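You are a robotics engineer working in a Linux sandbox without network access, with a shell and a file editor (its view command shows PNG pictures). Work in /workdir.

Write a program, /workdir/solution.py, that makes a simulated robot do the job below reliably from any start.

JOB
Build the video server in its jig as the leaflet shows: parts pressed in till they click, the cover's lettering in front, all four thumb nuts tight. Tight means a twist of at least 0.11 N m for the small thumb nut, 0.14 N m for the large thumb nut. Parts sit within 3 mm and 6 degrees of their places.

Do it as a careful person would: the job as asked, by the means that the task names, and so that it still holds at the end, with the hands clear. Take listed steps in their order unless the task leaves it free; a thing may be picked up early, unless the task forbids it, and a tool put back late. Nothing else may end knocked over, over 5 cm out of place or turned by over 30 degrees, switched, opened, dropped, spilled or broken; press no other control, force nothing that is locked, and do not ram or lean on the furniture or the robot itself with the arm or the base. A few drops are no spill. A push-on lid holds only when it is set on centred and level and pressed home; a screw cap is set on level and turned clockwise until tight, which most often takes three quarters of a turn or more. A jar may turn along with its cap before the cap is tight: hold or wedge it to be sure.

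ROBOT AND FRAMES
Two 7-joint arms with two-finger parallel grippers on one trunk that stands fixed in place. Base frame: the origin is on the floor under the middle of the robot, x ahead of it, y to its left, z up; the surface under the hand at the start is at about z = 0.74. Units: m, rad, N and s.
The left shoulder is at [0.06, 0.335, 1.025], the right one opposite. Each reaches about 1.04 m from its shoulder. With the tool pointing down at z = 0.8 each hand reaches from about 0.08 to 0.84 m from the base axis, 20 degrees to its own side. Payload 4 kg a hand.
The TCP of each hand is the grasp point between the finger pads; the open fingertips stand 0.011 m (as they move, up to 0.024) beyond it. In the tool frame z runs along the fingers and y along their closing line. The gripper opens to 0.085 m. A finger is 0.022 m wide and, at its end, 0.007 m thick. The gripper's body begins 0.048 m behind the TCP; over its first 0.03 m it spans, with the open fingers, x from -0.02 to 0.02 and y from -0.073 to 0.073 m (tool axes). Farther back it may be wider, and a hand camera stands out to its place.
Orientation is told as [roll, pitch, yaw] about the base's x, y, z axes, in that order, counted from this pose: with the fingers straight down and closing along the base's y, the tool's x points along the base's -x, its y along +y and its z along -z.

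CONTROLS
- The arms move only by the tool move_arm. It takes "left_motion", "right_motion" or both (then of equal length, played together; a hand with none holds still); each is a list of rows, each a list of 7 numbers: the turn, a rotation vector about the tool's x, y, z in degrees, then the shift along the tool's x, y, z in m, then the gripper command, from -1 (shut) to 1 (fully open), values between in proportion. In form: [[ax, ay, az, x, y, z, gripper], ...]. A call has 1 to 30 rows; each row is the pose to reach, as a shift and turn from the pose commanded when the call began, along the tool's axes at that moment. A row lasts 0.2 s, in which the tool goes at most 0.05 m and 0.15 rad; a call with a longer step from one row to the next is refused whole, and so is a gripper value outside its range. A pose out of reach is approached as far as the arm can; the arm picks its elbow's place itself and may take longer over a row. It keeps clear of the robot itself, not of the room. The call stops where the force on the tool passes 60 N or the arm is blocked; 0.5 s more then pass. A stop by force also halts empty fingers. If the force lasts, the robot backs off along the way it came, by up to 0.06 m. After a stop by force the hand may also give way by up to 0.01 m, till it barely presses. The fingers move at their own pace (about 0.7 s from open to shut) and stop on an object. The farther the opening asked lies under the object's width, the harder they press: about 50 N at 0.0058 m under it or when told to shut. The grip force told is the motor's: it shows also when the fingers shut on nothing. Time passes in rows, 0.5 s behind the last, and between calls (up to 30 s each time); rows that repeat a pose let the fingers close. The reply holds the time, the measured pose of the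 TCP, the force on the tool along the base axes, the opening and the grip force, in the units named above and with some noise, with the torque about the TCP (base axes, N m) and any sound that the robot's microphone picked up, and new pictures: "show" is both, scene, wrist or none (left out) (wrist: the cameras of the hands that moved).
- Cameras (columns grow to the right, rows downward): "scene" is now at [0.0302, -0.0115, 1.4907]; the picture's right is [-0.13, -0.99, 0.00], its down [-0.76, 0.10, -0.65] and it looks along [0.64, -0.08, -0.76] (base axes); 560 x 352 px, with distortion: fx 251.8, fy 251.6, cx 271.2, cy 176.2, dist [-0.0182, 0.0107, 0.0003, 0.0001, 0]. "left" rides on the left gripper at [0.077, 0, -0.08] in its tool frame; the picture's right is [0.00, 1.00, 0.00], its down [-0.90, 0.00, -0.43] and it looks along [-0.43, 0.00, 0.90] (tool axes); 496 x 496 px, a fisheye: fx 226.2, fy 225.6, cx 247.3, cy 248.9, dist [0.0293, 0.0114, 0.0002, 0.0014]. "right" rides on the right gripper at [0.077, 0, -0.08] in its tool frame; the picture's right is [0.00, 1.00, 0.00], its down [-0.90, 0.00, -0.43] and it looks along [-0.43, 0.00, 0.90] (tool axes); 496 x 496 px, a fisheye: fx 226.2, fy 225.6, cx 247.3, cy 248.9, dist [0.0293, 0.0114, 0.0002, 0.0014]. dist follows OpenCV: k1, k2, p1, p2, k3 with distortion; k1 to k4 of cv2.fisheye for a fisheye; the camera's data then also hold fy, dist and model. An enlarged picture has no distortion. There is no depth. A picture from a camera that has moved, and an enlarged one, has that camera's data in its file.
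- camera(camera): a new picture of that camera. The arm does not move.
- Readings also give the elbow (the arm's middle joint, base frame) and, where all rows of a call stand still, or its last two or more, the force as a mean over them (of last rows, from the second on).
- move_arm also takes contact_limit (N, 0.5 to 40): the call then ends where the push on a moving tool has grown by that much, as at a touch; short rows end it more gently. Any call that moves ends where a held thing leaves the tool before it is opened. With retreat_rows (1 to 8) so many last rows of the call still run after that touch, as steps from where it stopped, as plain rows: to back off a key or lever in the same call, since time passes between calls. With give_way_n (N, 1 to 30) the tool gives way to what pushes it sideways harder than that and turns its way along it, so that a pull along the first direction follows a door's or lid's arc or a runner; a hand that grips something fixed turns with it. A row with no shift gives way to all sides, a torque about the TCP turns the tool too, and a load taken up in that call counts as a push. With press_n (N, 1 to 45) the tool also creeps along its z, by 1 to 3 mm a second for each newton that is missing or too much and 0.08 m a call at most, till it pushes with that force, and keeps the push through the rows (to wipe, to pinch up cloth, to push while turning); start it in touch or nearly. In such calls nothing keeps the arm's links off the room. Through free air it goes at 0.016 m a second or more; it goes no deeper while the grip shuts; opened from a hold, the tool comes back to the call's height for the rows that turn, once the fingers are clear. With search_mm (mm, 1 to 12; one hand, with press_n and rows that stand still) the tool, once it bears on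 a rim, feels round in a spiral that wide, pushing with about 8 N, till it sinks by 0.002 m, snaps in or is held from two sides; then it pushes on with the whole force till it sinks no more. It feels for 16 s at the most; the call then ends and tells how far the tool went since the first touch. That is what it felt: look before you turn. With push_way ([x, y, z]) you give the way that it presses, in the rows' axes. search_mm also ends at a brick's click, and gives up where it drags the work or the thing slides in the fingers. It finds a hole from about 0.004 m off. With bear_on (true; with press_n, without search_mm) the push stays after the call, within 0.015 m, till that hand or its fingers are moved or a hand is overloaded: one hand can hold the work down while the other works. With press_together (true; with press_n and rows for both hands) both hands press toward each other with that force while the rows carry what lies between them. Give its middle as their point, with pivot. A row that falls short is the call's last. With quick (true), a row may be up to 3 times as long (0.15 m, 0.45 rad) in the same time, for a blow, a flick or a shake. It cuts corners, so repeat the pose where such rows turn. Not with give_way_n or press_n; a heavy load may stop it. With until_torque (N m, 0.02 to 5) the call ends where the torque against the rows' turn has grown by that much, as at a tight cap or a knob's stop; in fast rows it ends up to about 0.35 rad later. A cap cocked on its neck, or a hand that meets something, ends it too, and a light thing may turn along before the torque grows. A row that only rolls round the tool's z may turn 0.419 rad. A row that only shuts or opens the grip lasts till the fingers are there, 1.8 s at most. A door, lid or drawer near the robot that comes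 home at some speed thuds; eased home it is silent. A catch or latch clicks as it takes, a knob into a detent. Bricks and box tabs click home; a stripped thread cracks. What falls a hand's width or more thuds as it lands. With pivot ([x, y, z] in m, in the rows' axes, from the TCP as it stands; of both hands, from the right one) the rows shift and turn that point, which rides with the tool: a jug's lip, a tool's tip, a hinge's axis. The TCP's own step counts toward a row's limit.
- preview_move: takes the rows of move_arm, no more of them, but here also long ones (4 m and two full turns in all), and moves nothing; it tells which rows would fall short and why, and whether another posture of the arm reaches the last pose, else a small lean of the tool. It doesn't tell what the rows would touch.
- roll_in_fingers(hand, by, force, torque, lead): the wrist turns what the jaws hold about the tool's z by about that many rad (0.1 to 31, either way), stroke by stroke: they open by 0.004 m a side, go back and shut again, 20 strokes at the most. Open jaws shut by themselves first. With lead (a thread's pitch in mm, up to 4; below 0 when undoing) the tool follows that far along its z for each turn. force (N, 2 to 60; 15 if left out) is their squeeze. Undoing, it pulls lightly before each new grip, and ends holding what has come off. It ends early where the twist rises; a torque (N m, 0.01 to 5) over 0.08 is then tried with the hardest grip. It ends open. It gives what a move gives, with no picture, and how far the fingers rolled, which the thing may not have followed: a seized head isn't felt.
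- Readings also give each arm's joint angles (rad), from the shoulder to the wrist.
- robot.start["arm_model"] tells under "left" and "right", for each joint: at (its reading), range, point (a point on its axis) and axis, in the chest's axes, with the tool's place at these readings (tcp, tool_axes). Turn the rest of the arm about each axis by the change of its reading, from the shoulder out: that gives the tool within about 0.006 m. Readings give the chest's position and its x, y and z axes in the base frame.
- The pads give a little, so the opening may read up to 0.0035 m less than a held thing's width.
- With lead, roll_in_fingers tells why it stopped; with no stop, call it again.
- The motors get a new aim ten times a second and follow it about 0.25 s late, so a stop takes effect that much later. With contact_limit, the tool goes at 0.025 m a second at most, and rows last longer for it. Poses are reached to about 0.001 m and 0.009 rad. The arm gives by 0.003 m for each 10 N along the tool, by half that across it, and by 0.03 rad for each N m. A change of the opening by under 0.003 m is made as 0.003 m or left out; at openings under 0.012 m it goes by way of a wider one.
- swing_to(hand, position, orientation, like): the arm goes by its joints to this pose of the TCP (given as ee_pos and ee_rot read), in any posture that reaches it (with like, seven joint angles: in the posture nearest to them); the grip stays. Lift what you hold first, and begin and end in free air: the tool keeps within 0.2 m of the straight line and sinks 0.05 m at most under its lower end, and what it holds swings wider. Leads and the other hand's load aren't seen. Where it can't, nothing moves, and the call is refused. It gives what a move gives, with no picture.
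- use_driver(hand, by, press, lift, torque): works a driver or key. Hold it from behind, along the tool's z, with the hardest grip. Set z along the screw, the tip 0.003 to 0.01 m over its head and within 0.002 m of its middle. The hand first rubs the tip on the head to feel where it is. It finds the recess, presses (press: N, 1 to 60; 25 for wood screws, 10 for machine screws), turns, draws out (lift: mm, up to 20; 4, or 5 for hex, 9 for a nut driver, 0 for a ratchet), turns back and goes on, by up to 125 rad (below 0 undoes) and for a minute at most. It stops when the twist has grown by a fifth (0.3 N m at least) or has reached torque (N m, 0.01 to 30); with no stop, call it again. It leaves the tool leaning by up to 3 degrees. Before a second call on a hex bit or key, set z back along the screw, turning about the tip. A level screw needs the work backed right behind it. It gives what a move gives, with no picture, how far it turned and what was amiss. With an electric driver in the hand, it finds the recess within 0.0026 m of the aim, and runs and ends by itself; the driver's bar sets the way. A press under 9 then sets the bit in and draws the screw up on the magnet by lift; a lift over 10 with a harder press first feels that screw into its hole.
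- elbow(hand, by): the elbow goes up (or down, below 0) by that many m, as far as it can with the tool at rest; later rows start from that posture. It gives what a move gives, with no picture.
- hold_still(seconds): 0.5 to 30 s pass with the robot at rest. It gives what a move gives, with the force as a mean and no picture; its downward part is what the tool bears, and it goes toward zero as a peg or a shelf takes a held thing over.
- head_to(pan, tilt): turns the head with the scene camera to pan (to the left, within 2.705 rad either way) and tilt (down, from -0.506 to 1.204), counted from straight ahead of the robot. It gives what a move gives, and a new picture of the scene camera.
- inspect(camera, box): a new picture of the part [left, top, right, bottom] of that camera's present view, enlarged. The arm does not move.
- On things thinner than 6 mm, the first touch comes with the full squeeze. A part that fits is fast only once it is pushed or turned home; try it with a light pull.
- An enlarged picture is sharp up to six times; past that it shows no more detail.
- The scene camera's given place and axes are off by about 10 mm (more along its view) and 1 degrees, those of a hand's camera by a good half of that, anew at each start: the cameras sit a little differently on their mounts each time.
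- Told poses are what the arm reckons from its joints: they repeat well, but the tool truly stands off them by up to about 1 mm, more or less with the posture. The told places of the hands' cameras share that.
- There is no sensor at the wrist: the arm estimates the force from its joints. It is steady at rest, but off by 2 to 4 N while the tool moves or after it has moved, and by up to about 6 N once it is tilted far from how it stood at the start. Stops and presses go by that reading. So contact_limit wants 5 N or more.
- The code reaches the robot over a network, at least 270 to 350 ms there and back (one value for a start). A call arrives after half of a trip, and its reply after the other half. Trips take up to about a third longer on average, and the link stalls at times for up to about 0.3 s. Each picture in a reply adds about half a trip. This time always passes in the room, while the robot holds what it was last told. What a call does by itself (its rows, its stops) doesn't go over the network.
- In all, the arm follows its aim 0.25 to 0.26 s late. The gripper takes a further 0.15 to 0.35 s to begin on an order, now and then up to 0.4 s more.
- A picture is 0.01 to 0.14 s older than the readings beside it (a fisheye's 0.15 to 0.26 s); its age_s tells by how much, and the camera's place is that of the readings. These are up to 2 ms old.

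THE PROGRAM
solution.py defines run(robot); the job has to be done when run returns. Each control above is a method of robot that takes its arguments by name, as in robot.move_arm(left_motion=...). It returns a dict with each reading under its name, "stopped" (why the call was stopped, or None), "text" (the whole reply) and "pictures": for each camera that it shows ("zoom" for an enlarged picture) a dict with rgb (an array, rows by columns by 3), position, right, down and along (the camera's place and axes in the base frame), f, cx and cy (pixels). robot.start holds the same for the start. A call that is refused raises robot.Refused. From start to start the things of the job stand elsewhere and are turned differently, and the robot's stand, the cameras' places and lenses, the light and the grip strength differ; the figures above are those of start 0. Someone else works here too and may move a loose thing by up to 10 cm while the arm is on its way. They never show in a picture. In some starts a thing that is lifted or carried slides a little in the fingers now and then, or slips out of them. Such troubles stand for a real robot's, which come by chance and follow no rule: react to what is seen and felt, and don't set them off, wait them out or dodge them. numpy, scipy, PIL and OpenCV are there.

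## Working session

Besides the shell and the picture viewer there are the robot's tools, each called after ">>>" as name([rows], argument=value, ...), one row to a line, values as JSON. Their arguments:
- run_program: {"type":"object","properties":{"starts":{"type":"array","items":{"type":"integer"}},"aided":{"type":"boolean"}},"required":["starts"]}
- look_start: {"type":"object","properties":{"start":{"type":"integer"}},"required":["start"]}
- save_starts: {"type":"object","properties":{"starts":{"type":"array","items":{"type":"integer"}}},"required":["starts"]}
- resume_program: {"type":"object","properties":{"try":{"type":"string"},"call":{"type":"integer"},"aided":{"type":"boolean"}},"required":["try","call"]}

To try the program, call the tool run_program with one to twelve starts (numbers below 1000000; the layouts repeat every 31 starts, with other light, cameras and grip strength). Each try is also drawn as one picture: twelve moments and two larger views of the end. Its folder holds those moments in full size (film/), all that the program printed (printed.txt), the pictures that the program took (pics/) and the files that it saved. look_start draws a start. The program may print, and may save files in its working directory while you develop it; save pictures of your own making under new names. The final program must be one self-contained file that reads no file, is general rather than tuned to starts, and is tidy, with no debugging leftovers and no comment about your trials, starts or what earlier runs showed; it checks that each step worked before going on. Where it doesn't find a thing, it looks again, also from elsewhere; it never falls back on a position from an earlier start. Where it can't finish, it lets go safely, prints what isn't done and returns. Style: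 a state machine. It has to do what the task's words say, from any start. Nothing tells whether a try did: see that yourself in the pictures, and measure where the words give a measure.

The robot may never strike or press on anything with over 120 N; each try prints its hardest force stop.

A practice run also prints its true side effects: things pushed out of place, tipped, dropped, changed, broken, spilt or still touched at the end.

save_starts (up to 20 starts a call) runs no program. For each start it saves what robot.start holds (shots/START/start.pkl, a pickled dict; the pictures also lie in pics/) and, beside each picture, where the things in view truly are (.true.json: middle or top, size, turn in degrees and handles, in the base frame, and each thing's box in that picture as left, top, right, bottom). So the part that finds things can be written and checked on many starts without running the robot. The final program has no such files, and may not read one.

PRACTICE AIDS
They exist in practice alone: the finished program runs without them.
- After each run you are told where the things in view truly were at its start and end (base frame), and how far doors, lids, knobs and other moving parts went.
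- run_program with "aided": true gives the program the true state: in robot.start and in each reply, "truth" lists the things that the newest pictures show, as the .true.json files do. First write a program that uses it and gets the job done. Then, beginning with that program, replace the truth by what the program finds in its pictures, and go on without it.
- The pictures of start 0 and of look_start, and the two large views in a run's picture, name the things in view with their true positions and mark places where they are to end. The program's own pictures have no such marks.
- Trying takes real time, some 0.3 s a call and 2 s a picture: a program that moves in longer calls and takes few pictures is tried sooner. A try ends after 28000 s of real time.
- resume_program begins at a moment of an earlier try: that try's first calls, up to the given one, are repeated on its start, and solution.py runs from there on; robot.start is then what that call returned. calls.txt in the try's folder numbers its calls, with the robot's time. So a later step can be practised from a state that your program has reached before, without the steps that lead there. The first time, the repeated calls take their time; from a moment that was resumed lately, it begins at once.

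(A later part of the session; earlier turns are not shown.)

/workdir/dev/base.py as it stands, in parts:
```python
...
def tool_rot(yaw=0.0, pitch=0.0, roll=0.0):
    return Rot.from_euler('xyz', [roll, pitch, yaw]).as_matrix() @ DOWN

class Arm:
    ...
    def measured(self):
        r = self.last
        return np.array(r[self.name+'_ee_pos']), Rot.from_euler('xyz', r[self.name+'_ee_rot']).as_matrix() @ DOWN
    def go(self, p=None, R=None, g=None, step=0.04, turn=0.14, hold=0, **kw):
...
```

View /workdir/v/a.png

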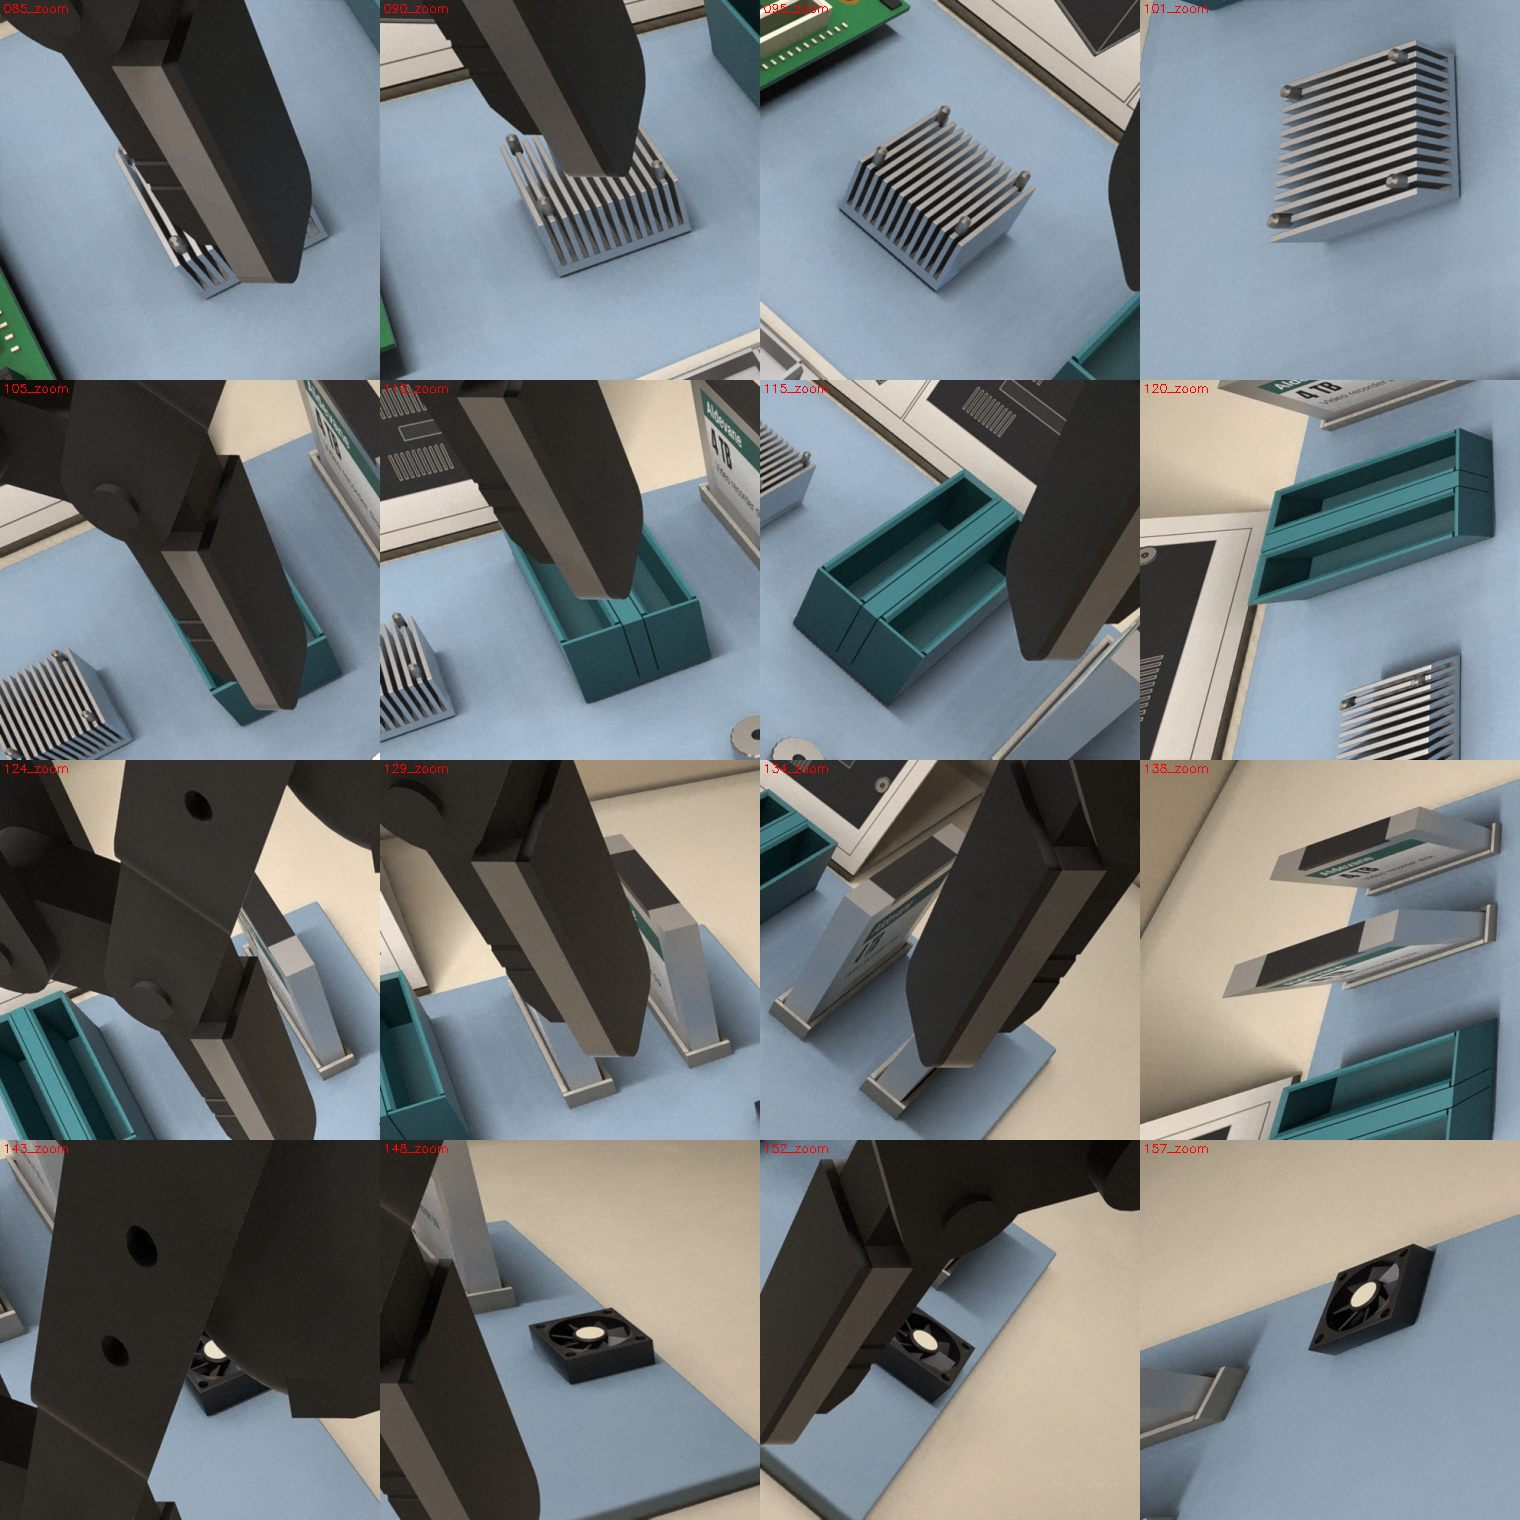

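View /workdir/v/b.png

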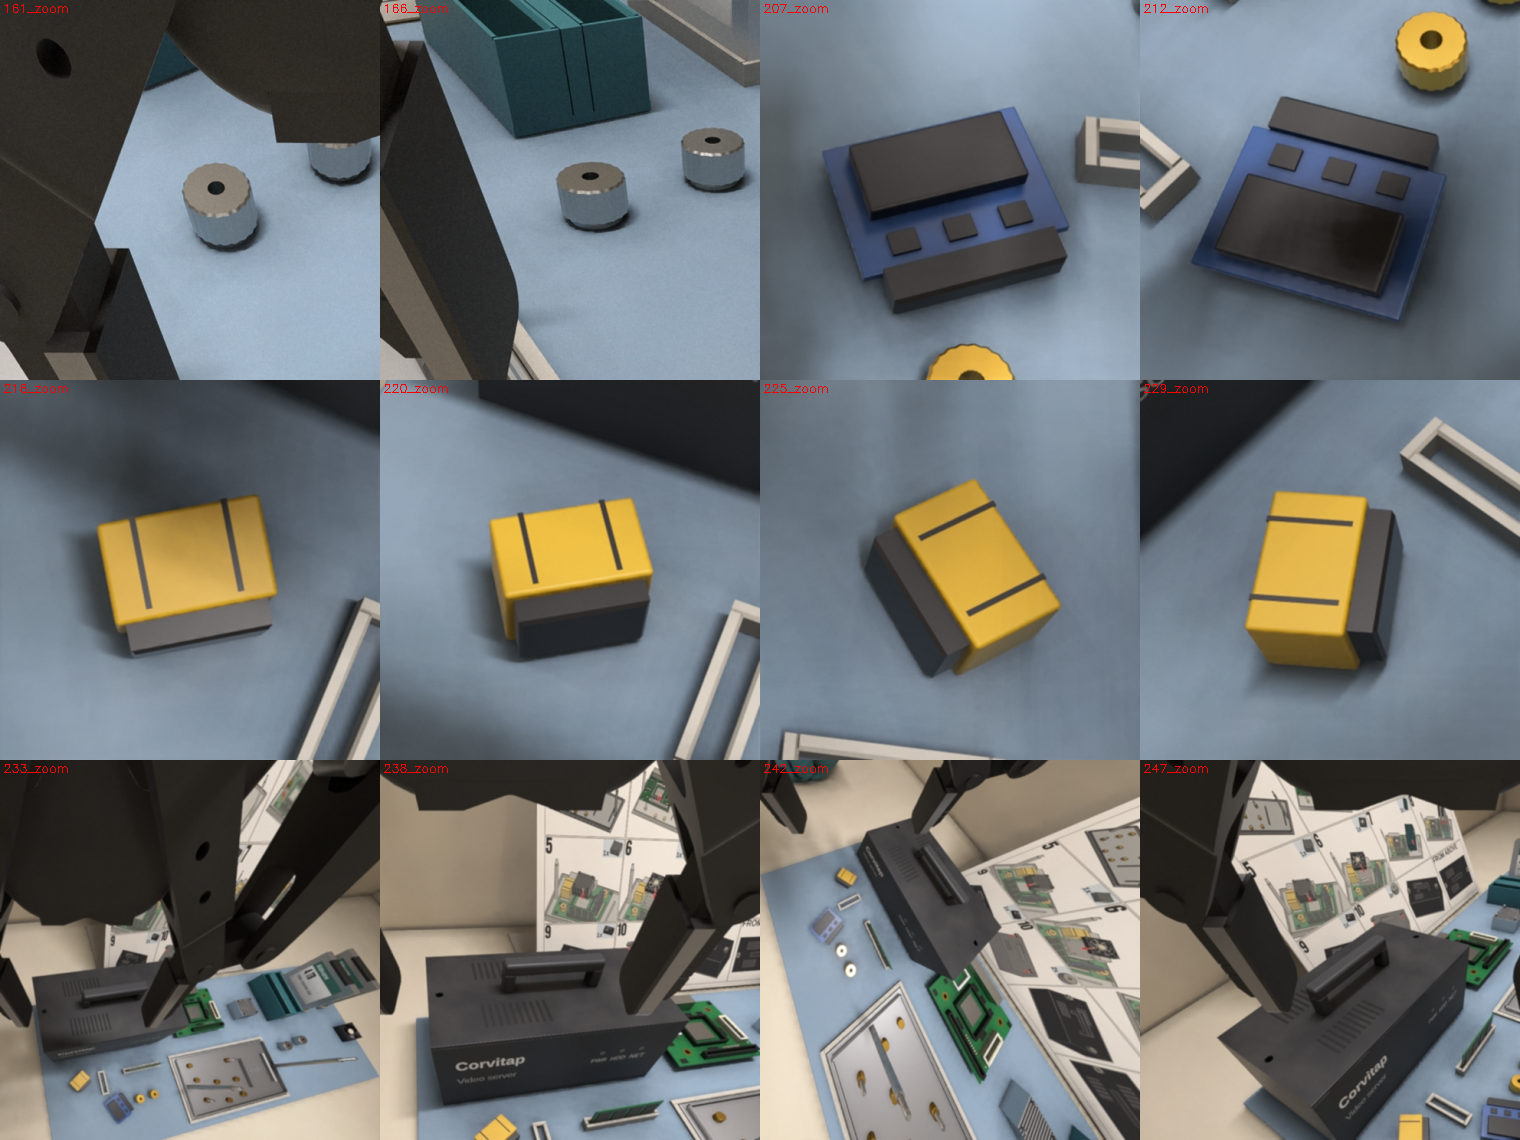

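```bash
cd /workdir; stat -c '%y %n' runs/006_start2/solution.py runs/006_start2/film.png runs/006_start2/pics/000_left.png runs/006_start2/pics/247_zoom.png; cat > dev/e1.py <<'E'
import pickle, time
def run(robot):
    R=Arm(robot,'right'); L=Arm(robot,'left')
    log=[]
    def rep(A,tag):
        r=A.last; p,Rm=A.measured()
        print(tag,'err',np.round(p-A.p,4),np.round(Rot.from_matrix(Rm@A.R.T).as_rotvec(),3),r[A.name+'_joint angles'],r[A.name+'_elbow'],r['time_s'])
        log.append((A.name,p,Rm,r[A.name+'_joint angles']))
        if np.linalg.norm(p-A.p)>0.003 or np.linalg.norm(Rot.from_matrix(Rm@A.R.T).as_rotvec())>0.02:
            print([l for l in r['text'].split('\n') if not l.startswith(('left_','right_','chest','head'))], [k for k in r if not k.startswith(('left_','right_'))]); A.p,A.R=p,Rm
    L.go([0.4,0.35,1.05])
    R.go([0.58,-0.07,0.92]); rep(R,'c')
    for yaw in (0.5,1.0,1.5,0.5,-0.5,-1.5,-2.5,-3.5,-4.5,-5.0,-5.5,-4,-2,0):
        R.go(R=tool_rot(yaw)); rep(R,f'yaw {yaw}')
    R.go([0.7,-0.07,0.92]); rep(R,'x.7')
    r=robot.preview_move(right_motion=[[0,0,0,-0.1,0,0,1]]); print(r['text'],list(r))
    r=robot.preview_move(right_motion=[[0,0,-90,0.1,0,0,1]]); print(r['text'],list(r))
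    r=robot.preview_move(right_motion=[[0,0,90,0.1,0,0,1]]); print(r['text'],list(r))
    R.go([0.76,-0.07,0.92]); rep(R,'x.76')
    R.go([0.76,-0.07,0.92],tool_rot(0,-0.3)); rep(R,'x.76 tilt')
    R.go([0.6,-0.4,0.92],tool_rot(0,0)); rep(R,'r')
    R.go([0.6,-0.4,0.92],tool_rot(0,0,0.8)); rep(R,'r roll')
    R.go([0.6,-0.4,0.92],tool_rot(0,0,-0.8)); rep(R,'r -roll')
    R.go([0.4,-0.35,1.05],tool_rot(0,0)); rep(R,'park')
    L.go([0.6,0.25,0.95]); rep(L,'l')
    for a in ((0,-1,0),(0,0,0),(0,0.6,0),(0,0,0),(0,0,1),(0,0,0),(0,0,-1),(0,0,0),(0.6,0,0),(1.2,0,0),(-1.5,0,0)):
        L.go([0.6,0.25,0.95],R=tool_rot(*a)); rep(L,f'{a}')
    L.go([0.58,-0.07,0.92],tool_rot()); rep(L,'lc')
    for g in (0.5,0,-0.5,-0.8,-1,1):
        L.go(g=g,hold=1,show='wrist'); print(g,L.last['left_width'],L.last['left_grasp_force'],L.last['time_s'])
    print(L.last['text'])
    t=time.process_time(); a=np.random.rand(2000,200,3)
    for i in range(20): b=(a*a).max(2)
    print('cpu',time.process_time()-t)
    pickle.dump(log,open('kin.pkl','wb'))
E
cat dev/base.py dev/e1.py > solution.py
```

```text
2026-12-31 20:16:04.275982341 +0000 runs/006_start2/solution.py
1970-01-01 00:00:00.000000000 +0000 runs/006_start2/film.png
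1970-01-01 00:00:00.000000000 +0000 runs/006_start2/pics/000_left.png
1970-01-01 00:00:00.000000000 +0000 runs/006_start2/pics/247_zoom.png
```

>>> run_program(starts=[2])

```text
start 2: the program ran to its end; ended at 103 s after 45 calls; force stops 0; side effects: none; picture: runs/007_start2/film.png
truly, at the start (base frame, m): main board middle [0.73, -0.04, 0.766], turned -90.0 degrees; server cover middle [0.74, 0.165, 0.804], turned -90.0 degrees; small thumb nut middle [0.582, 0.101, 0.753], turned -93.0 degrees; small thumb nut middle [0.58, 0.13, 0.753], turned -90.0 degrees; heat sink middle [0.715, -0.16, 0.76], turned -90.0 degrees; memory module middle [0.635, 0.11, 0.763], turned -90.0 degrees; network card middle [0.573, 0.171, 0.753], turned -67.0 degrees; power block middle [0.633, 0.231, 0.758], turned -145.0 degrees; cooling fan middle [0.613, -0.413, 0.753], turned 2.0 degrees; disk cage middle [0.73, -0.25, 0.763], turned -90.0 degrees; small disk middle [0.735, -0.33, 0.783], turned -90.0 degrees; small disk middle [0.735, -0.39, 0.783], turned -90.0 degrees; large thumb nut middle [0.614, -0.227, 0.754], turned -26.0 degrees; large thumb nut middle [0.619, -0.271, 0.754], turned -175.0 degrees; server chassis middle [0.58, -0.07, 0.797], turned -90.0 degrees; server kit board middle [0.655, -0.07, 0.749], turned -90.0 degrees
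truly, at the end (base frame, m): main board middle [0.73, -0.04, 0.766], turned -90.0 degrees; server cover middle [0.74, 0.165, 0.804], turned -90.0 degrees; small thumb nut middle [0.582, 0.101, 0.753], turned -93.0 degrees; small thumb nut middle [0.58, 0.13, 0.753], turned -90.0 degrees; heat sink middle [0.715, -0.16, 0.76], turned -90.0 degrees; memory module middle [0.635, 0.11, 0.763], turned -90.0 degrees; network card middle [0.573, 0.171, 0.753], turned -67.0 degrees; power block middle [0.633, 0.231, 0.758], turned -145.0 degrees; cooling fan middle [0.613, -0.413, 0.753], turned 2.0 degrees; disk cage middle [0.73, -0.25, 0.763], turned -90.0 degrees; small disk middle [0.735, -0.33, 0.783], turned -90.0 degrees; small disk middle [0.735, -0.39, 0.783], turned -90.0 degrees; large thumb nut middle [0.614, -0.227, 0.754], turned -26.0 degrees; large thumb nut middle [0.619, -0.271, 0.754], turned -175.0 degrees; server chassis middle [0.58, -0.07, 0.797], turned -90.0 degrees; server kit board middle [0.655, -0.07, 0.749], turned -90.0 degrees
005, 1.857, 2.374] [0.387, 0.1832, 1.245] 72.2
(0, 0, 0) err [-0.0005 -0.0009 -0.0009] [ 0.004  0.    -0.   ] [-0.209, 0.74, -0.707, 1.258, 0.475, 1.309, 2.656] [0.3331, 0.3951, 1.3381] 75.4
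(0, 0, -1) err [-0.0011 -0.0005  0.0001] [ 0.     0.002 -0.004] [-0.86, 1.325, -1.431, 1.326, 0.319, 1.168, 2.957] [0.317, 0.645, 1.1341] 77.8
(0, 0, 0) err [-0.0007 -0.0008  0.0002] [ 0.     0.001 -0.005] [-0.339, 0.867, -1.068, 1.25, 0.74, 1.428, 2.489] [0.3571, 0.4438, 1.3011] 80.4
(0.6, 0, 0) err [-0.001  -0.0006 -0.0003] [ 0.001  0.003 -0.001] [-0.297, 0.812, -0.925, 1.253, 0.632, 1.372, 1.953] [0.3459, 0.4261, 1.318] 82.2
(1.2, 0, 0) err [-0.001  -0.0006 -0.0002] [-0.     0.004  0.003] [-0.25, 0.77, -0.799, 1.253, 0.536, 1.337, 1.414] [0.3391, 0.409, 1.33] 84.2
(-1.5, 0, 0) err [-0.0015 -0.0005 -0.0009] [-0.     0.     0.601] [-0.333, 1.386, -2.018, 1.258, 1.52, 2.049, 3.061] [0.4449, 0.479, 1.1079] 88.8
['time_s: 88.8', 'left hand out of reach, approached as far as the arm can: row 16 (row 16: joint 6, 7 at its end (1 is at the shoulder); short by 0.001 m and 0.07 rad)', "left joints allow a turn about the tool's z of: [0.0, -6.283]"] ['stopped', 'text', 'time_s', 'left hand out of reach, approached as far as the arm can', "left joints allow a turn about the tool's z of", 'chest position', 'chest axes', 'head pan, tilt', 'pictures']
lc err [-0.0009 -0.0007 -0.0002] [ 0.003 -0.     0.   ] [0.36, 1.264, -1.532, 0.705, 1.34, 1.782, 2.058] [0.4379, 0.2002, 1.1578] 91.7
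0.5 0.0643 0.0 93.3
0 0.0424 0.1 95.2
-0.5 0.0211 0.1 97.0
-0.8 0.0088 0.1 98.8
-1 0.0 33.3 100.6
1 0.0851 0.0 103.0
time_s: 103.0
left_ee_pos: [0.5789, -0.0703, 0.9197]
left_ee_rot: [0.002, 0.0, -0.002]
left_wrist_force: [-1.0, 0.1, -0.9]
left_mean force: [-0.94, 0.12, -0.86]
left_ft_torque: [-0.12, -0.05, 0.01]
left_width: 0.0851
left_grasp_force: 0.0
left_joint angles: [0.358, 1.264, -1.532, 0.71, 1.34, 1.78, 2.056]
left_elbow: [0.4381, 0.2011, 1.158]
right_ee_pos: [0.3996, -0.3506, 1.0502]
right_ee_rot: [-0.004, 0.002, -0.003]
right_wrist_force: [1.0, -1.9, 0.4]
right_mean force: [0.87, -1.9, 0.37]
right_ft_torque: [0.22, 0.16, 0.06]
right_width: 0.0851
right_grasp_force: 0.0
right_joint angles: [-1.108, 0.593, -1.681, 1.724, 0.593, 1.508, 2.498]
right_elbow: [0.152, -0.5409, 1.3769]
left joints allow a turn about the tool's z of: [0.873, -5.236]
chest position: [-0.0001, 0.0001, 1.0248]
chest axes: [[1.0, 0.0, 0.0], [0.0, 1.0, 0.0], [0.0, 0.0, 1.0]]
head pan, tilt: [-0.082, 0.826]
cpu 0.31235907
```

```bash
cd /workdir; cat runs/007_start2/printed.txt
```

```text
c err [-0.0002 -0.0002 -0.0005] [-0.004  0.002  0.   ] [0.063, 0.93, -0.948, 1.14, 0.724, 1.398, 2.229] [0.3942, -0.3169, 1.28] 4.1
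yaw 0.5 err [ 0.     -0.0005 -0.0004] [ 0.002 -0.001  0.004] [0.026, 0.972, -1.065, 1.147, 0.815, 1.435, 2.686] [0.4052, -0.33, 1.266] 5.7
yaw 1.0 err [ 0.0002 -0.0001  0.    ] [0.    0.    0.003] [-0.023, 1.119, -1.382, 1.138, 1.084, 1.6, 3.065] [0.4349, -0.349, 1.214] 7.5
yaw 1.5 err [-0.0018 -0.0005 -0.0009] [ 0.001 -0.005 -0.379] [0.04, 1.457, -2.046, 1.161, 1.665, 2.049, 3.06] [0.478, -0.328, 1.0781] 9.3
['time_s: 9.3', 'right hand out of reach, approached as far as the arm can: row 2 (row 2: joint 6, 7 at its end (1 is at the shoulder); short by 0.002 m and 0.122 rad)', "right joints allow a turn about the tool's z of: [6.109, 0.0]"] ['stopped', 'text', 'time_s', 'right hand out of reach, approached as far as the arm can', "right joints allow a turn about the tool's z of", 'chest position', 'chest axes', 'head pan, tilt', 'pictures']
yaw 0.5 err [-0.0004  0.0003  0.0009] [-0.004  0.    -0.001] [-0.017, 1.292, -1.719, 1.147, 1.372, 1.819, 2.466] [0.4619, -0.35, 1.147] 11.1
yaw -0.5 err [-0.0004  0.0006  0.0002] [ 0.    -0.    -0.001] [-0.03, 1.208, -1.56, 1.148, 1.232, 1.707, 1.501] [0.4509, -0.353, 1.1801] 13.6
yaw -1.5 err [0.0001 0.0001 0.0006] [-0.002  0.003 -0.003] [-0.026, 1.152, -1.45, 1.143, 1.14, 1.642, 0.532] [0.4409, -0.351, 1.2019] 16.0
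yaw -2.5 err [0.     0.0004 0.0005] [ 0.001  0.003 -0.001] [-0.019, 1.086, -1.318, 1.145, 1.025, 1.56, -0.421] [0.4291, -0.3471, 1.2269] 18.4
yaw -3.5 err [0.0002 0.0005 0.0008] [ 0.005  0.001 -0.006] [0.005, 1.009, -1.154, 1.148, 0.885, 1.475, -1.363] [0.4132, -0.337, 1.254] 20.8
yaw -4.5 err [-0.0002  0.0004  0.0004] [ 0.003 -0.003 -0.001] [0.051, 0.93, -0.965, 1.157, 0.735, 1.389, -2.283] [0.3941, -0.3212, 1.281] 23.4
yaw -5.0 err [0.0001 0.0002 0.0007] [-0.001 -0.002 -0.004] [0.086, 0.892, -0.857, 1.155, 0.648, 1.354, -2.735] [0.3841, -0.3102, 1.2931] 25.0
yaw -5.5 err [0.     0.0001 0.0009] [-0.001  0.001 -0.001] [0.225, 0.798, -0.497, 1.159, 0.367, 1.271, -3.063] [0.3529, -0.2691, 1.321] 26.7
yaw -4 err [0.0001 0.0001 0.0005] [-0.002  0.002 -0.002] [0.119, 0.866, -0.764, 1.152, 0.572, 1.333, -1.688] [0.3762, -0.2991, 1.301] 29.7
yaw -2 err [0.0002 0.     0.0004] [-0.001 -0.002 -0.002] [0.007, 1.007, -1.15, 1.152, 0.888, 1.473, 0.14] [0.4129, -0.3371, 1.2549] 33.5
yaw 0 err [0.0003 0.     0.    ] [0.004 0.003 0.004] [-0.031, 1.155, -1.456, 1.145, 1.141, 1.641, 2.039] [0.4419, -0.3532, 1.201] 37.4
x.7 err [-0.0007  0.0006  0.    ] [ 0.003  0.007 -0.   ] [0.237, 1.264, -1.351, 0.365, 1.25, 1.785, 2.538] [0.45, -0.2461, 1.158] 39.1
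right hand would fall short: row 1 (row 1: joint 4 at its end (1 is at the shoulder); short by 0.082 m and 0.0 rad; no clear posture reaches the last pose from here; it does with the tool turned by [0.367, -0.367, 0.0] rad about the base axes) ['stopped', 'text', 'right hand would fall short', 'pictures']
right hand would fall short: row 1 (row 1: joint 7 at its end (1 is at the shoulder); short by 0.046 m and 0.733 rad; another posture of the arm reaches the last pose) ['stopped', 'text', 'right hand would fall short', 'pictures']
every row is in reach ['stopped', 'text', 'every row is in reach', 'pictures']
x.76 err [-0.0418 -0.0001 -0.0001] [ 0.004 -0.005  0.   ] [0.36, 1.299, -1.304, 0.063, 1.286, 1.819, 2.717] [0.4409, -0.1971, 1.144] 41.4
['time_s: 41.4', 'right hand out of reach, approached as far as the arm can: row 1 (row 1: joint 4 at its end (1 is at the shoulder); short by 0.012 m and 0.0 rad)', "right joints allow a turn about the tool's z of: [5.76, -0.349]"] ['stopped', 'text', 'time_s', 'right hand out of reach, approached as far as the arm can', "right joints allow a turn about the tool's z of", 'chest position', 'chest axes', 'head pan, tilt', 'pictures']
x.76 tilt err [ 0.     -0.0008  0.0001] [-0.003  0.    -0.002] [0.12, 1.21, -1.279, 0.698, 1.337, 1.459, 2.351] [0.45, -0.2931, 1.179] 43.0
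r err [-0.0002  0.0007  0.0004] [ 0.002  0.002 -0.   ] [-0.693, 1.119, -1.475, 1.304, 1.11, 1.604, 2.545] [0.3419, -0.5791, 1.2138] 46.6
r roll err [ 0.     -0.0004  0.0001] [ 0.003 -0.002  0.002] [-0.939, 1.478, -1.733, 1.098, 0.771, 1.581, 2.894] [0.297, -0.675, 1.0701] 48.6
r -roll err [-0.0005 -0.0005 -0.0002] [-0.001  0.005  0.   ] [-0.169, 1.014, -0.923, 1.351, 1.339, 1.799, 2.264] [0.408, -0.398, 1.2521] 52.6
park err [-0.0006 -0.0008  0.0002] [-0.005 -0.005 -0.003] [-1.115, 0.59, -1.686, 1.73, 0.593, 1.501, 2.498] [0.1501, -0.5409, 1.378] 54.8
l err [0.0001 0.0007 0.0007] [0. 0. 0.] [-0.218, 0.742, -0.716, 1.255, 0.476, 1.312, 2.658] [0.3328, 0.397, 1.3381] 57.8
(0, -1, 0) err [0.0008 0.0004 0.0003] [-0.003 -0.     0.001] [-0.586, 1.018, -1.429, 2.306, 2.26, 1.349, 1.164] [0.3501, 0.5351, 1.2509] 62.8
(0, 0, 0) err [ 0.0009  0.0003 -0.0002] [ 0.002  0.004 -0.002] [-0.403, 1.084, -1.491, 1.241, 1.084, 1.658, 2.304] [0.395, 0.485, 1.2272] 65.4
(0, 0.6, 0) err [0.0012 0.     0.0002] [-0.002 -0.141  0.003] [-0.005, 1.117, -0.602, 0.49, 0.401, 2.051, 2.841] [0.4372, 0.3381, 1.2129] 68.0
['time_s: 68.0', 'left hand out of reach, approached as far as the arm can: row 5 (row 5: joint 6 at its end (1 is at the shoulder); short by 0.0 m and 0.14 rad)', "left joints allow a turn about the tool's z of: [0.175, -6.109]"] ['stopped', 'text', 'time_s', 'left hand out of reach, approached as far as the arm can', "left joints allow a turn about the tool's z of", 'chest position', 'chest axes', 'head pan, tilt', 'pictures']
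(0, 0, 0) err [-0.0004  0.0001  0.0005] [-0.002 -0.    -0.   ] [-0.223, 0.745, -0.728, 1.257, 0.483, 1.312, 2.653] [0.3339, 0.3998, 1.337] 69.8
(0, 0, 1) err [-0.0004  0.0005  0.0011] [ 0.002  0.002 -0.002] [0.438, 1.025, -0.3, 1.007, 1.005, 1.857, 2.374] [0.387, 0.1832, 1.245] 72.2
(0, 0, 0) err [-0.0005 -0.0009 -0.0009] [ 0.004  0.    -0.   ] [-0.209, 0.74, -0.707, 1.258, 0.475, 1.309, 2.656] [0.3331, 0.3951, 1.3381] 75.4
(0, 0, -1) err [-0.0011 -0.0005  0.0001] [ 0.     0.002 -0.004] [-0.86, 1.325, -1.431, 1.326, 0.319, 1.168, 2.957] [0.317, 0.645, 1.1341] 77.8
(0, 0, 0) err [-0.0007 -0.0008  0.0002] [ 0.     0.001 -0.005] [-0.339, 0.867, -1.068, 1.25, 0.74, 1.428, 2.489] [0.3571, 0.4438, 1.3011] 80.4
(0.6, 0, 0) err [-0.001  -0.0006 -0.0003] [ 0.001  0.003 -0.001] [-0.297, 0.812, -0.925, 1.253, 0.632, 1.372, 1.953] [0.3459, 0.4261, 1.318] 82.2
(1.2, 0, 0) err [-0.001  -0.0006 -0.0002] [-0.     0.004  0.003] [-0.25, 0.77, -0.799, 1.253, 0.536, 1.337, 1.414] [0.3391, 0.409, 1.33] 84.2
(-1.5, 0, 0) err [-0.0015 -0.0005 -0.0009] [-0.     0.     0.601] [-0.333, 1.386, -2.018, 1.258, 1.52, 2.049, 3.061] [0.4449, 0.479, 1.1079] 88.8
['time_s: 88.8', 'left hand out of reach, approached as far as the arm can: row 16 (row 16: joint 6, 7 at its end (1 is at the shoulder); short by 0.001 m and 0.07 rad)', "left joints allow a turn about the tool's z of: [0.0, -6.283]"] ['stopped', 'text', 'time_s', 'left hand out of reach, approached as far as the arm can', "left joints allow a turn about the tool's z of", 'chest position', 'chest axes', 'head pan, tilt', 'pictures']
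lc err [-0.0009 -0.0007 -0.0002] [ 0.003 -0.     0.   ] [0.36, 1.264, -1.532, 0.705, 1.34, 1.782, 2.058] [0.4379, 0.2002, 1.1578] 91.7
0.5 0.0643 0.0 93.3
0 0.0424 0.1 95.2
-0.5 0.0211 0.1 97.0
-0.8 0.0088 0.1 98.8
-1 0.0 33.3 100.6
1 0.0851 0.0 103.0
time_s: 103.0
left_ee_pos: [0.5789, -0.0703, 0.9197]
left_ee_rot: [0.002, 0.0, -0.002]
left_wrist_force: [-1.0, 0.1, -0.9]
left_mean force: [-0.94, 0.12, -0.86]
left_ft_torque: [-0.12, -0.05, 0.01]
left_width: 0.0851
left_grasp_force: 0.0
left_joint angles: [0.358, 1.264, -1.532, 0.71, 1.34, 1.78, 2.056]
left_elbow: [0.4381, 0.2011, 1.158]
right_ee_pos: [0.3996, -0.3506, 1.0502]
right_ee_rot: [-0.004, 0.002, -0.003]
right_wrist_force: [1.0, -1.9, 0.4]
right_mean force: [0.87, -1.9, 0.37]
right_ft_torque: [0.22, 0.16, 0.06]
right_width: 0.0851
right_grasp_force: 0.0
right_joint angles: [-1.108, 0.593, -1.681, 1.724, 0.593, 1.508, 2.498]
right_elbow: [0.152, -0.5409, 1.3769]
left joints allow a turn about the tool's z of: [0.873, -5.236]
chest position: [-0.0001, 0.0001, 1.0248]
chest axes: [[1.0, 0.0, 0.0], [0.0, 1.0, 0.0], [0.0, 0.0, 1.0]]
head pan, tilt: [-0.082, 0.826]
cpu 0.31235907
```

```bash
mkdir -p /workdir/src; cd /workdir; cat > src/a_geom.py <<'E'
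"""Builds the video server in its jig, in the order of the leaflet.

Every part is a small solid model. The hand cameras find a part by its colours and
measure it by fitting the model's edges to enlarged pictures. Grasps are chosen from
a few per part by reach and clearance. A state machine takes each part through
find, grip, carry, seat and check, and goes back a state wherever a check fails.
"""
import math

import cv2
import numpy as np
from scipy.spatial.transform import Rotation

MM = 0.001
UP = np.array([0.0, 0.0, 1.0])
TOOL_DOWN = np.diag([-1.0, 1.0, -1.0])


# ---------------------------------------------------------------- poses

def unit(v):
    v = np.asarray(v, float)
    return v / (np.linalg.norm(v, axis=-1, keepdims=True) + 1e-12)


def turn(vector):
    return Rotation.from_rotvec(vector).as_matrix()


def turn_of(matrix):
    return Rotation.from_matrix(matrix[:3, :3]).as_rotvec()


def pose(position=(0, 0, 0), rotation=None):
    T = np.eye(4)
    T[:3, 3] = position
    if rotation is not None:
        T[:3, :3] = rotation
    return T


def spin(angle, axis=UP):
    return pose(rotation=turn(np.asarray(axis, float) * angle))


def inverse(T):
    return pose(-T[:3, :3].T @ T[:3, 3], T[:3, :3].T)


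def apply(T, points):
    return np.asarray(points, float) @ T[:3, :3].T + T[:3, 3]


def shifted(T, shift):
    """The pose moved along the base's axes."""
    return pose(T[:3, 3] + shift, T[:3, :3])


def nudged(T, step):
    """The pose shifted by step[:3] and turned about its own origin by step[3:], in base axes."""
    return pose(T[:3, 3] + step[:3], turn(step[3:]) @ T[:3, :3])


def offset(T, reference):
    """The step that nudged() needs to bring reference to T."""
    return np.r_[T[:3, 3] - reference[:3, 3], turn_of(T[:3, :3] @ reference[:3, :3].T)]


def gap(A, B):
    """Distance and angle between two poses."""
    step = offset(A, B)
    return np.linalg.norm(step[:3]), np.linalg.norm(step[3:])


def wrap(angle):
    return (angle + math.pi) % (2 * math.pi) - math.pi


def swing_between(a, b):
    """Rotation vector of the shortest turn from direction a to direction b."""
    axis = np.cross(a, b)
    return unit(axis) * math.atan2(np.linalg.norm(axis), np.dot(a, b))


def tool_rotation(yaw, lean=(0, 0, 0)):
    return turn(lean) @ turn(UP * yaw) @ TOOL_DOWN


def yaw_and_lean(T):
    lean = swing_between(-UP, T[:3, 2])
    flat = turn(-lean) @ T[:3, :3] @ TOOL_DOWN
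    return math.atan2(flat[1, 0], flat[0, 0]), lean

E
cat > src/k_kin.py <<'E'

# ---------------------------------------------------------------- reach

class Kinematics:
    """An arm as shoulder, elbow and wrist: enough to tell what it reaches."""

    SWIVELS = np.radians([20, 35, 50, 65])

    def __init__(self, start, name):
        model = start['arm_model'][name]
        chest = pose(start['chest position'], np.array(start['chest axes']).T)
        points = apply(chest, model['point'])
        axes = np.array(model['axis']) @ chest[:3, :3].T
        tool = chest @ pose(model['tcp'], np.array(model['tool_axes']).T)
        self.side = 1.0 if name == 'left' else -1.0
        self.shoulder = points[1]
        self.upper = np.linalg.norm(points[3] - points[1])
        self.fore = np.linalg.norm(points[5] - points[3])
        self.hand = np.linalg.norm(tool[:3, 3] - points[5])
        self.bend_limit = model['range'][5][1]
        self.roll_limit = model['range'][6][1]
        self.roll_sense = np.sign(axes[6] @ tool[:3, 2])
        self.roll_zero = 0.0
        self.roll_zero = model['at'][6] - self._wrist(tool, unit(points[5] - points[3])[None])[1][0]

    def _wrist(self, T, forearms):
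        hinge = np.cross(forearms, T[:3, 2])
        bend = np.arctan2(np.linalg.norm(hinge, axis=1), forearms @ T[:3, 2])
        roll = -self.roll_sense * np.arctan2(hinge @ T[:3, 1], hinge @ T[:3, 0])
        return bend, wrap(roll + self.roll_zero)

    def joints(self, T):
        """Spare reach, and the last two joints for a few places of the elbow."""
        span = T[:3, 3] - self.hand * T[:3, 2] - self.shoulder
        length = np.linalg.norm(span)
        spare = self.upper + self.fore - length
        length = min(length, self.upper + self.fore - 1e-4)
        along = unit(span)
        upward = unit(UP - along * along[2])
        outward = self.side * np.cross(upward, along)
        ahead = (self.upper ** 2 - self.fore ** 2 + length ** 2) / (2 * length)
        radius = math.sqrt(max(self.upper ** 2 - ahead ** 2, 0.0))
        elbows = ahead * along + radius * (np.outer(np.cos(self.SWIVELS), upward)
                                           + np.outer(np.sin(self.SWIVELS), outward))
        return (spare, *self._wrist(T, unit(length * along - elbows)))

    def margin(self, T):
        """Above 0 where the pose is in reach, 1 where it is reached with ease."""
        spare, bend, roll = self.joints(T)
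        wrist = np.minimum.reduce([(self.bend_limit - 0.08 - bend) / 0.3, (bend - 0.3) / 0.3,
                                   (self.roll_limit - 0.12 - np.abs(roll)) / 0.4])
        return min((spare - 0.008) / 0.03, (0.42 - spare) / 0.05, np.sort(wrist)[-2], 1.0)

    def roll(self, T):
        return self.joints(T)[2][1]

E
cat > dev/t.py <<'E'
exec(open('src/a_geom.py').read()); exec(open('src/k_kin.py').read())
import pickle
st=pickle.load(open('shots/2/start.pkl','rb'))
K={n:Kinematics(st,n) for n in('left','right')}
print(vars(K['left']),vars(K['right']))
np.set_printoptions(precision=2,suppress=True,linewidth=200)
for n,p,R,q in pickle.load(open('runs/007_start2/kin.pkl','rb')):
    s,b,r=K[n].joints(pose(p,R)); print(n,round(s,4),q[3],b,q[5],r,q[6],round(K[n].margin(pose(p,R)),2))
E
python3 dev/t.py
```

```text
{'side': 1.0, 'shoulder': array([0.05976584, 0.335524  , 1.0248    ]), 'upper': np.float64(0.42079475097550934), 'fore': np.float64(0.3144520716384359), 'hand': np.float64(0.30950001615509115), 'bend_limit': 2.04204, 'roll_limit': 3.05433, 'roll_sense': np.float64(1.0), 'roll_zero': np.float64(4.733117514807826)} {'side': -1.0, 'shoulder': array([ 0.05723384, -0.33447712,  1.0248    ]), 'upper': np.float64(0.42085412934444255), 'fore': np.float64(0.3144513084692509), 'hand': np.float64(0.3095000000000001), 'bend_limit': 2.04204, 'roll_limit': 3.05433, 'roll_sense': np.float64(-1.0), 'roll_zero': np.float64(1.5889438733071457)}
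right 0.1141 1.14 [1.28 1.36 1.46 1.59] 1.398 [2.47 2.32 2.19 2.1 ] 2.229 1.0
right 0.1156 1.147 [1.27 1.35 1.45 1.58] 1.435 [2.97 2.82 2.7  2.6 ] 2.686 0.59
right 0.1146 1.138 [1.28 1.35 1.46 1.58] 1.6 [-2.81 -2.96 -3.08  3.1 ] 3.065 -0.06
right 0.1181 1.161 [1.26 1.34 1.45 1.58] 2.049 [-2.7  -2.85 -2.98 -3.08] 3.06 0.21
right 0.1161 1.147 [1.28 1.35 1.46 1.59] 1.819 [2.96 2.81 2.69 2.59] 2.466 0.62
right 0.1168 1.148 [1.27 1.35 1.45 1.58] 1.707 [1.96 1.81 1.69 1.59] 1.501 1.0
right 0.1154 1.143 [1.28 1.35 1.46 1.59] 1.642 [0.96 0.81 0.69 0.59] 0.532 1.0
right 0.1157 1.145 [1.28 1.35 1.45 1.58] 1.56 [-0.03 -0.18 -0.31 -0.41] -0.421 1.0
right 0.1164 1.148 [1.27 1.34 1.45 1.58] 1.475 [-1.04 -1.19 -1.31 -1.41] -1.363 1.0
right 0.1179 1.157 [1.27 1.34 1.44 1.58] 1.389 [-2.04 -2.19 -2.31 -2.41] -2.283 1.0
right 0.1168 1.155 [1.27 1.35 1.45 1.58] 1.354 [-2.54 -2.69 -2.82 -2.91] -2.735 0.61
right 0.1158 1.159 [1.28 1.35 1.46 1.58] 1.271 [-3.03  3.1   2.97  2.87] -3.063 -0.1
right 0.1156 1.152 [1.28 1.35 1.46 1.58] 1.333 [-1.54 -1.69 -1.81 -1.91] -1.688 1.0
right 0.1168 1.152 [1.27 1.34 1.45 1.58] 1.473 [0.46 0.31 0.19 0.09] 0.14 1.0
right 0.1162 1.145 [1.27 1.35 1.45 1.58] 1.641 [2.47 2.32 2.2  2.1 ] 2.039 1.0
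right 0.0096 0.365 [1.69 1.71 1.74 1.78] 1.785 [2.71 2.66 2.62 2.6 ] 2.538 0.05
right -0.0036 0.063 [1.83 1.83 1.83 1.84] 1.819 [2.77 2.77 2.76 2.76] 2.717 -0.39
right 0.0423 0.698 [1.22 1.28 1.36 1.45] 1.459 [2.58 2.49 2.43 2.39] 2.351 1.0
right 0.151 1.304 [1.2  1.28 1.4  1.55] 1.604 [3.02 2.85 2.71 2.59] 2.545 0.57
right 0.1108 1.098 [1.44 1.4  1.39 1.42] 1.581 [-2.63 -2.79 -2.95 -3.11] 2.894 0.37
right 0.1593 1.351 [1.54 1.71 1.89 2.08] 1.799 [2.39 2.31 2.27 2.25] 2.264 0.85
right 0.2574 1.73 [1.33 1.41 1.52 1.66] 1.501 [2.89 2.67 2.47 2.29] 2.498 1.0
left 0.1398 1.255 [1.28 1.35 1.46 1.6 ] 1.312 [2.76 2.6  2.46 2.35] 2.658 1.0
left 0.4278 2.306 [0.83 1.01 1.21 1.42] 1.349 [0.64 0.88 1.06 1.23] 1.164 -0.16
left 0.1382 1.241 [1.28 1.36 1.47 1.61] 1.658 [2.77 2.6  2.46 2.35] 2.304 1.0
left 0.022 0.49 [2.04 2.06 2.1  2.15] 2.051 [2.91 2.83 2.76 2.7 ] 2.841 -0.33
left 0.1403 1.257 [1.27 1.35 1.46 1.6 ] 1.312 [2.76 2.6  2.46 2.35] 2.653 1.0
left 0.0876 1.007 [1.91 2.04 2.18 2.32] 1.857 [2.37 2.31 2.27 2.28] 2.374 -0.27
left 0.1406 1.258 [1.27 1.35 1.46 1.6 ] 1.309 [2.76 2.59 2.45 2.34] 2.656 1.0
left 0.1598 1.326 [1.28 1.19 1.14 1.13] 1.168 [-2.61 -2.78 -2.97  3.1 ] 2.957 0.39
left 0.1402 1.25 [1.28 1.35 1.46 1.6 ] 1.428 [2.76 2.6  2.46 2.35] 2.489 1.0
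left 0.1402 1.253 [1.28 1.35 1.46 1.6 ] 1.372 [2.16 2.   1.86 1.75] 1.953 1.0
left 0.1397 1.253 [1.28 1.36 1.47 1.6 ] 1.337 [1.56 1.39 1.26 1.14] 1.414 1.0
left 0.1417 1.258 [1.27 1.35 1.46 1.6 ] 2.049 [-2.63 -2.79 -2.93 -3.04] 3.061 0.36
left 0.0444 0.705 [1.49 1.54 1.6  1.69] 1.782 [2.36 2.27 2.19 2.13] 2.058 1.0
```

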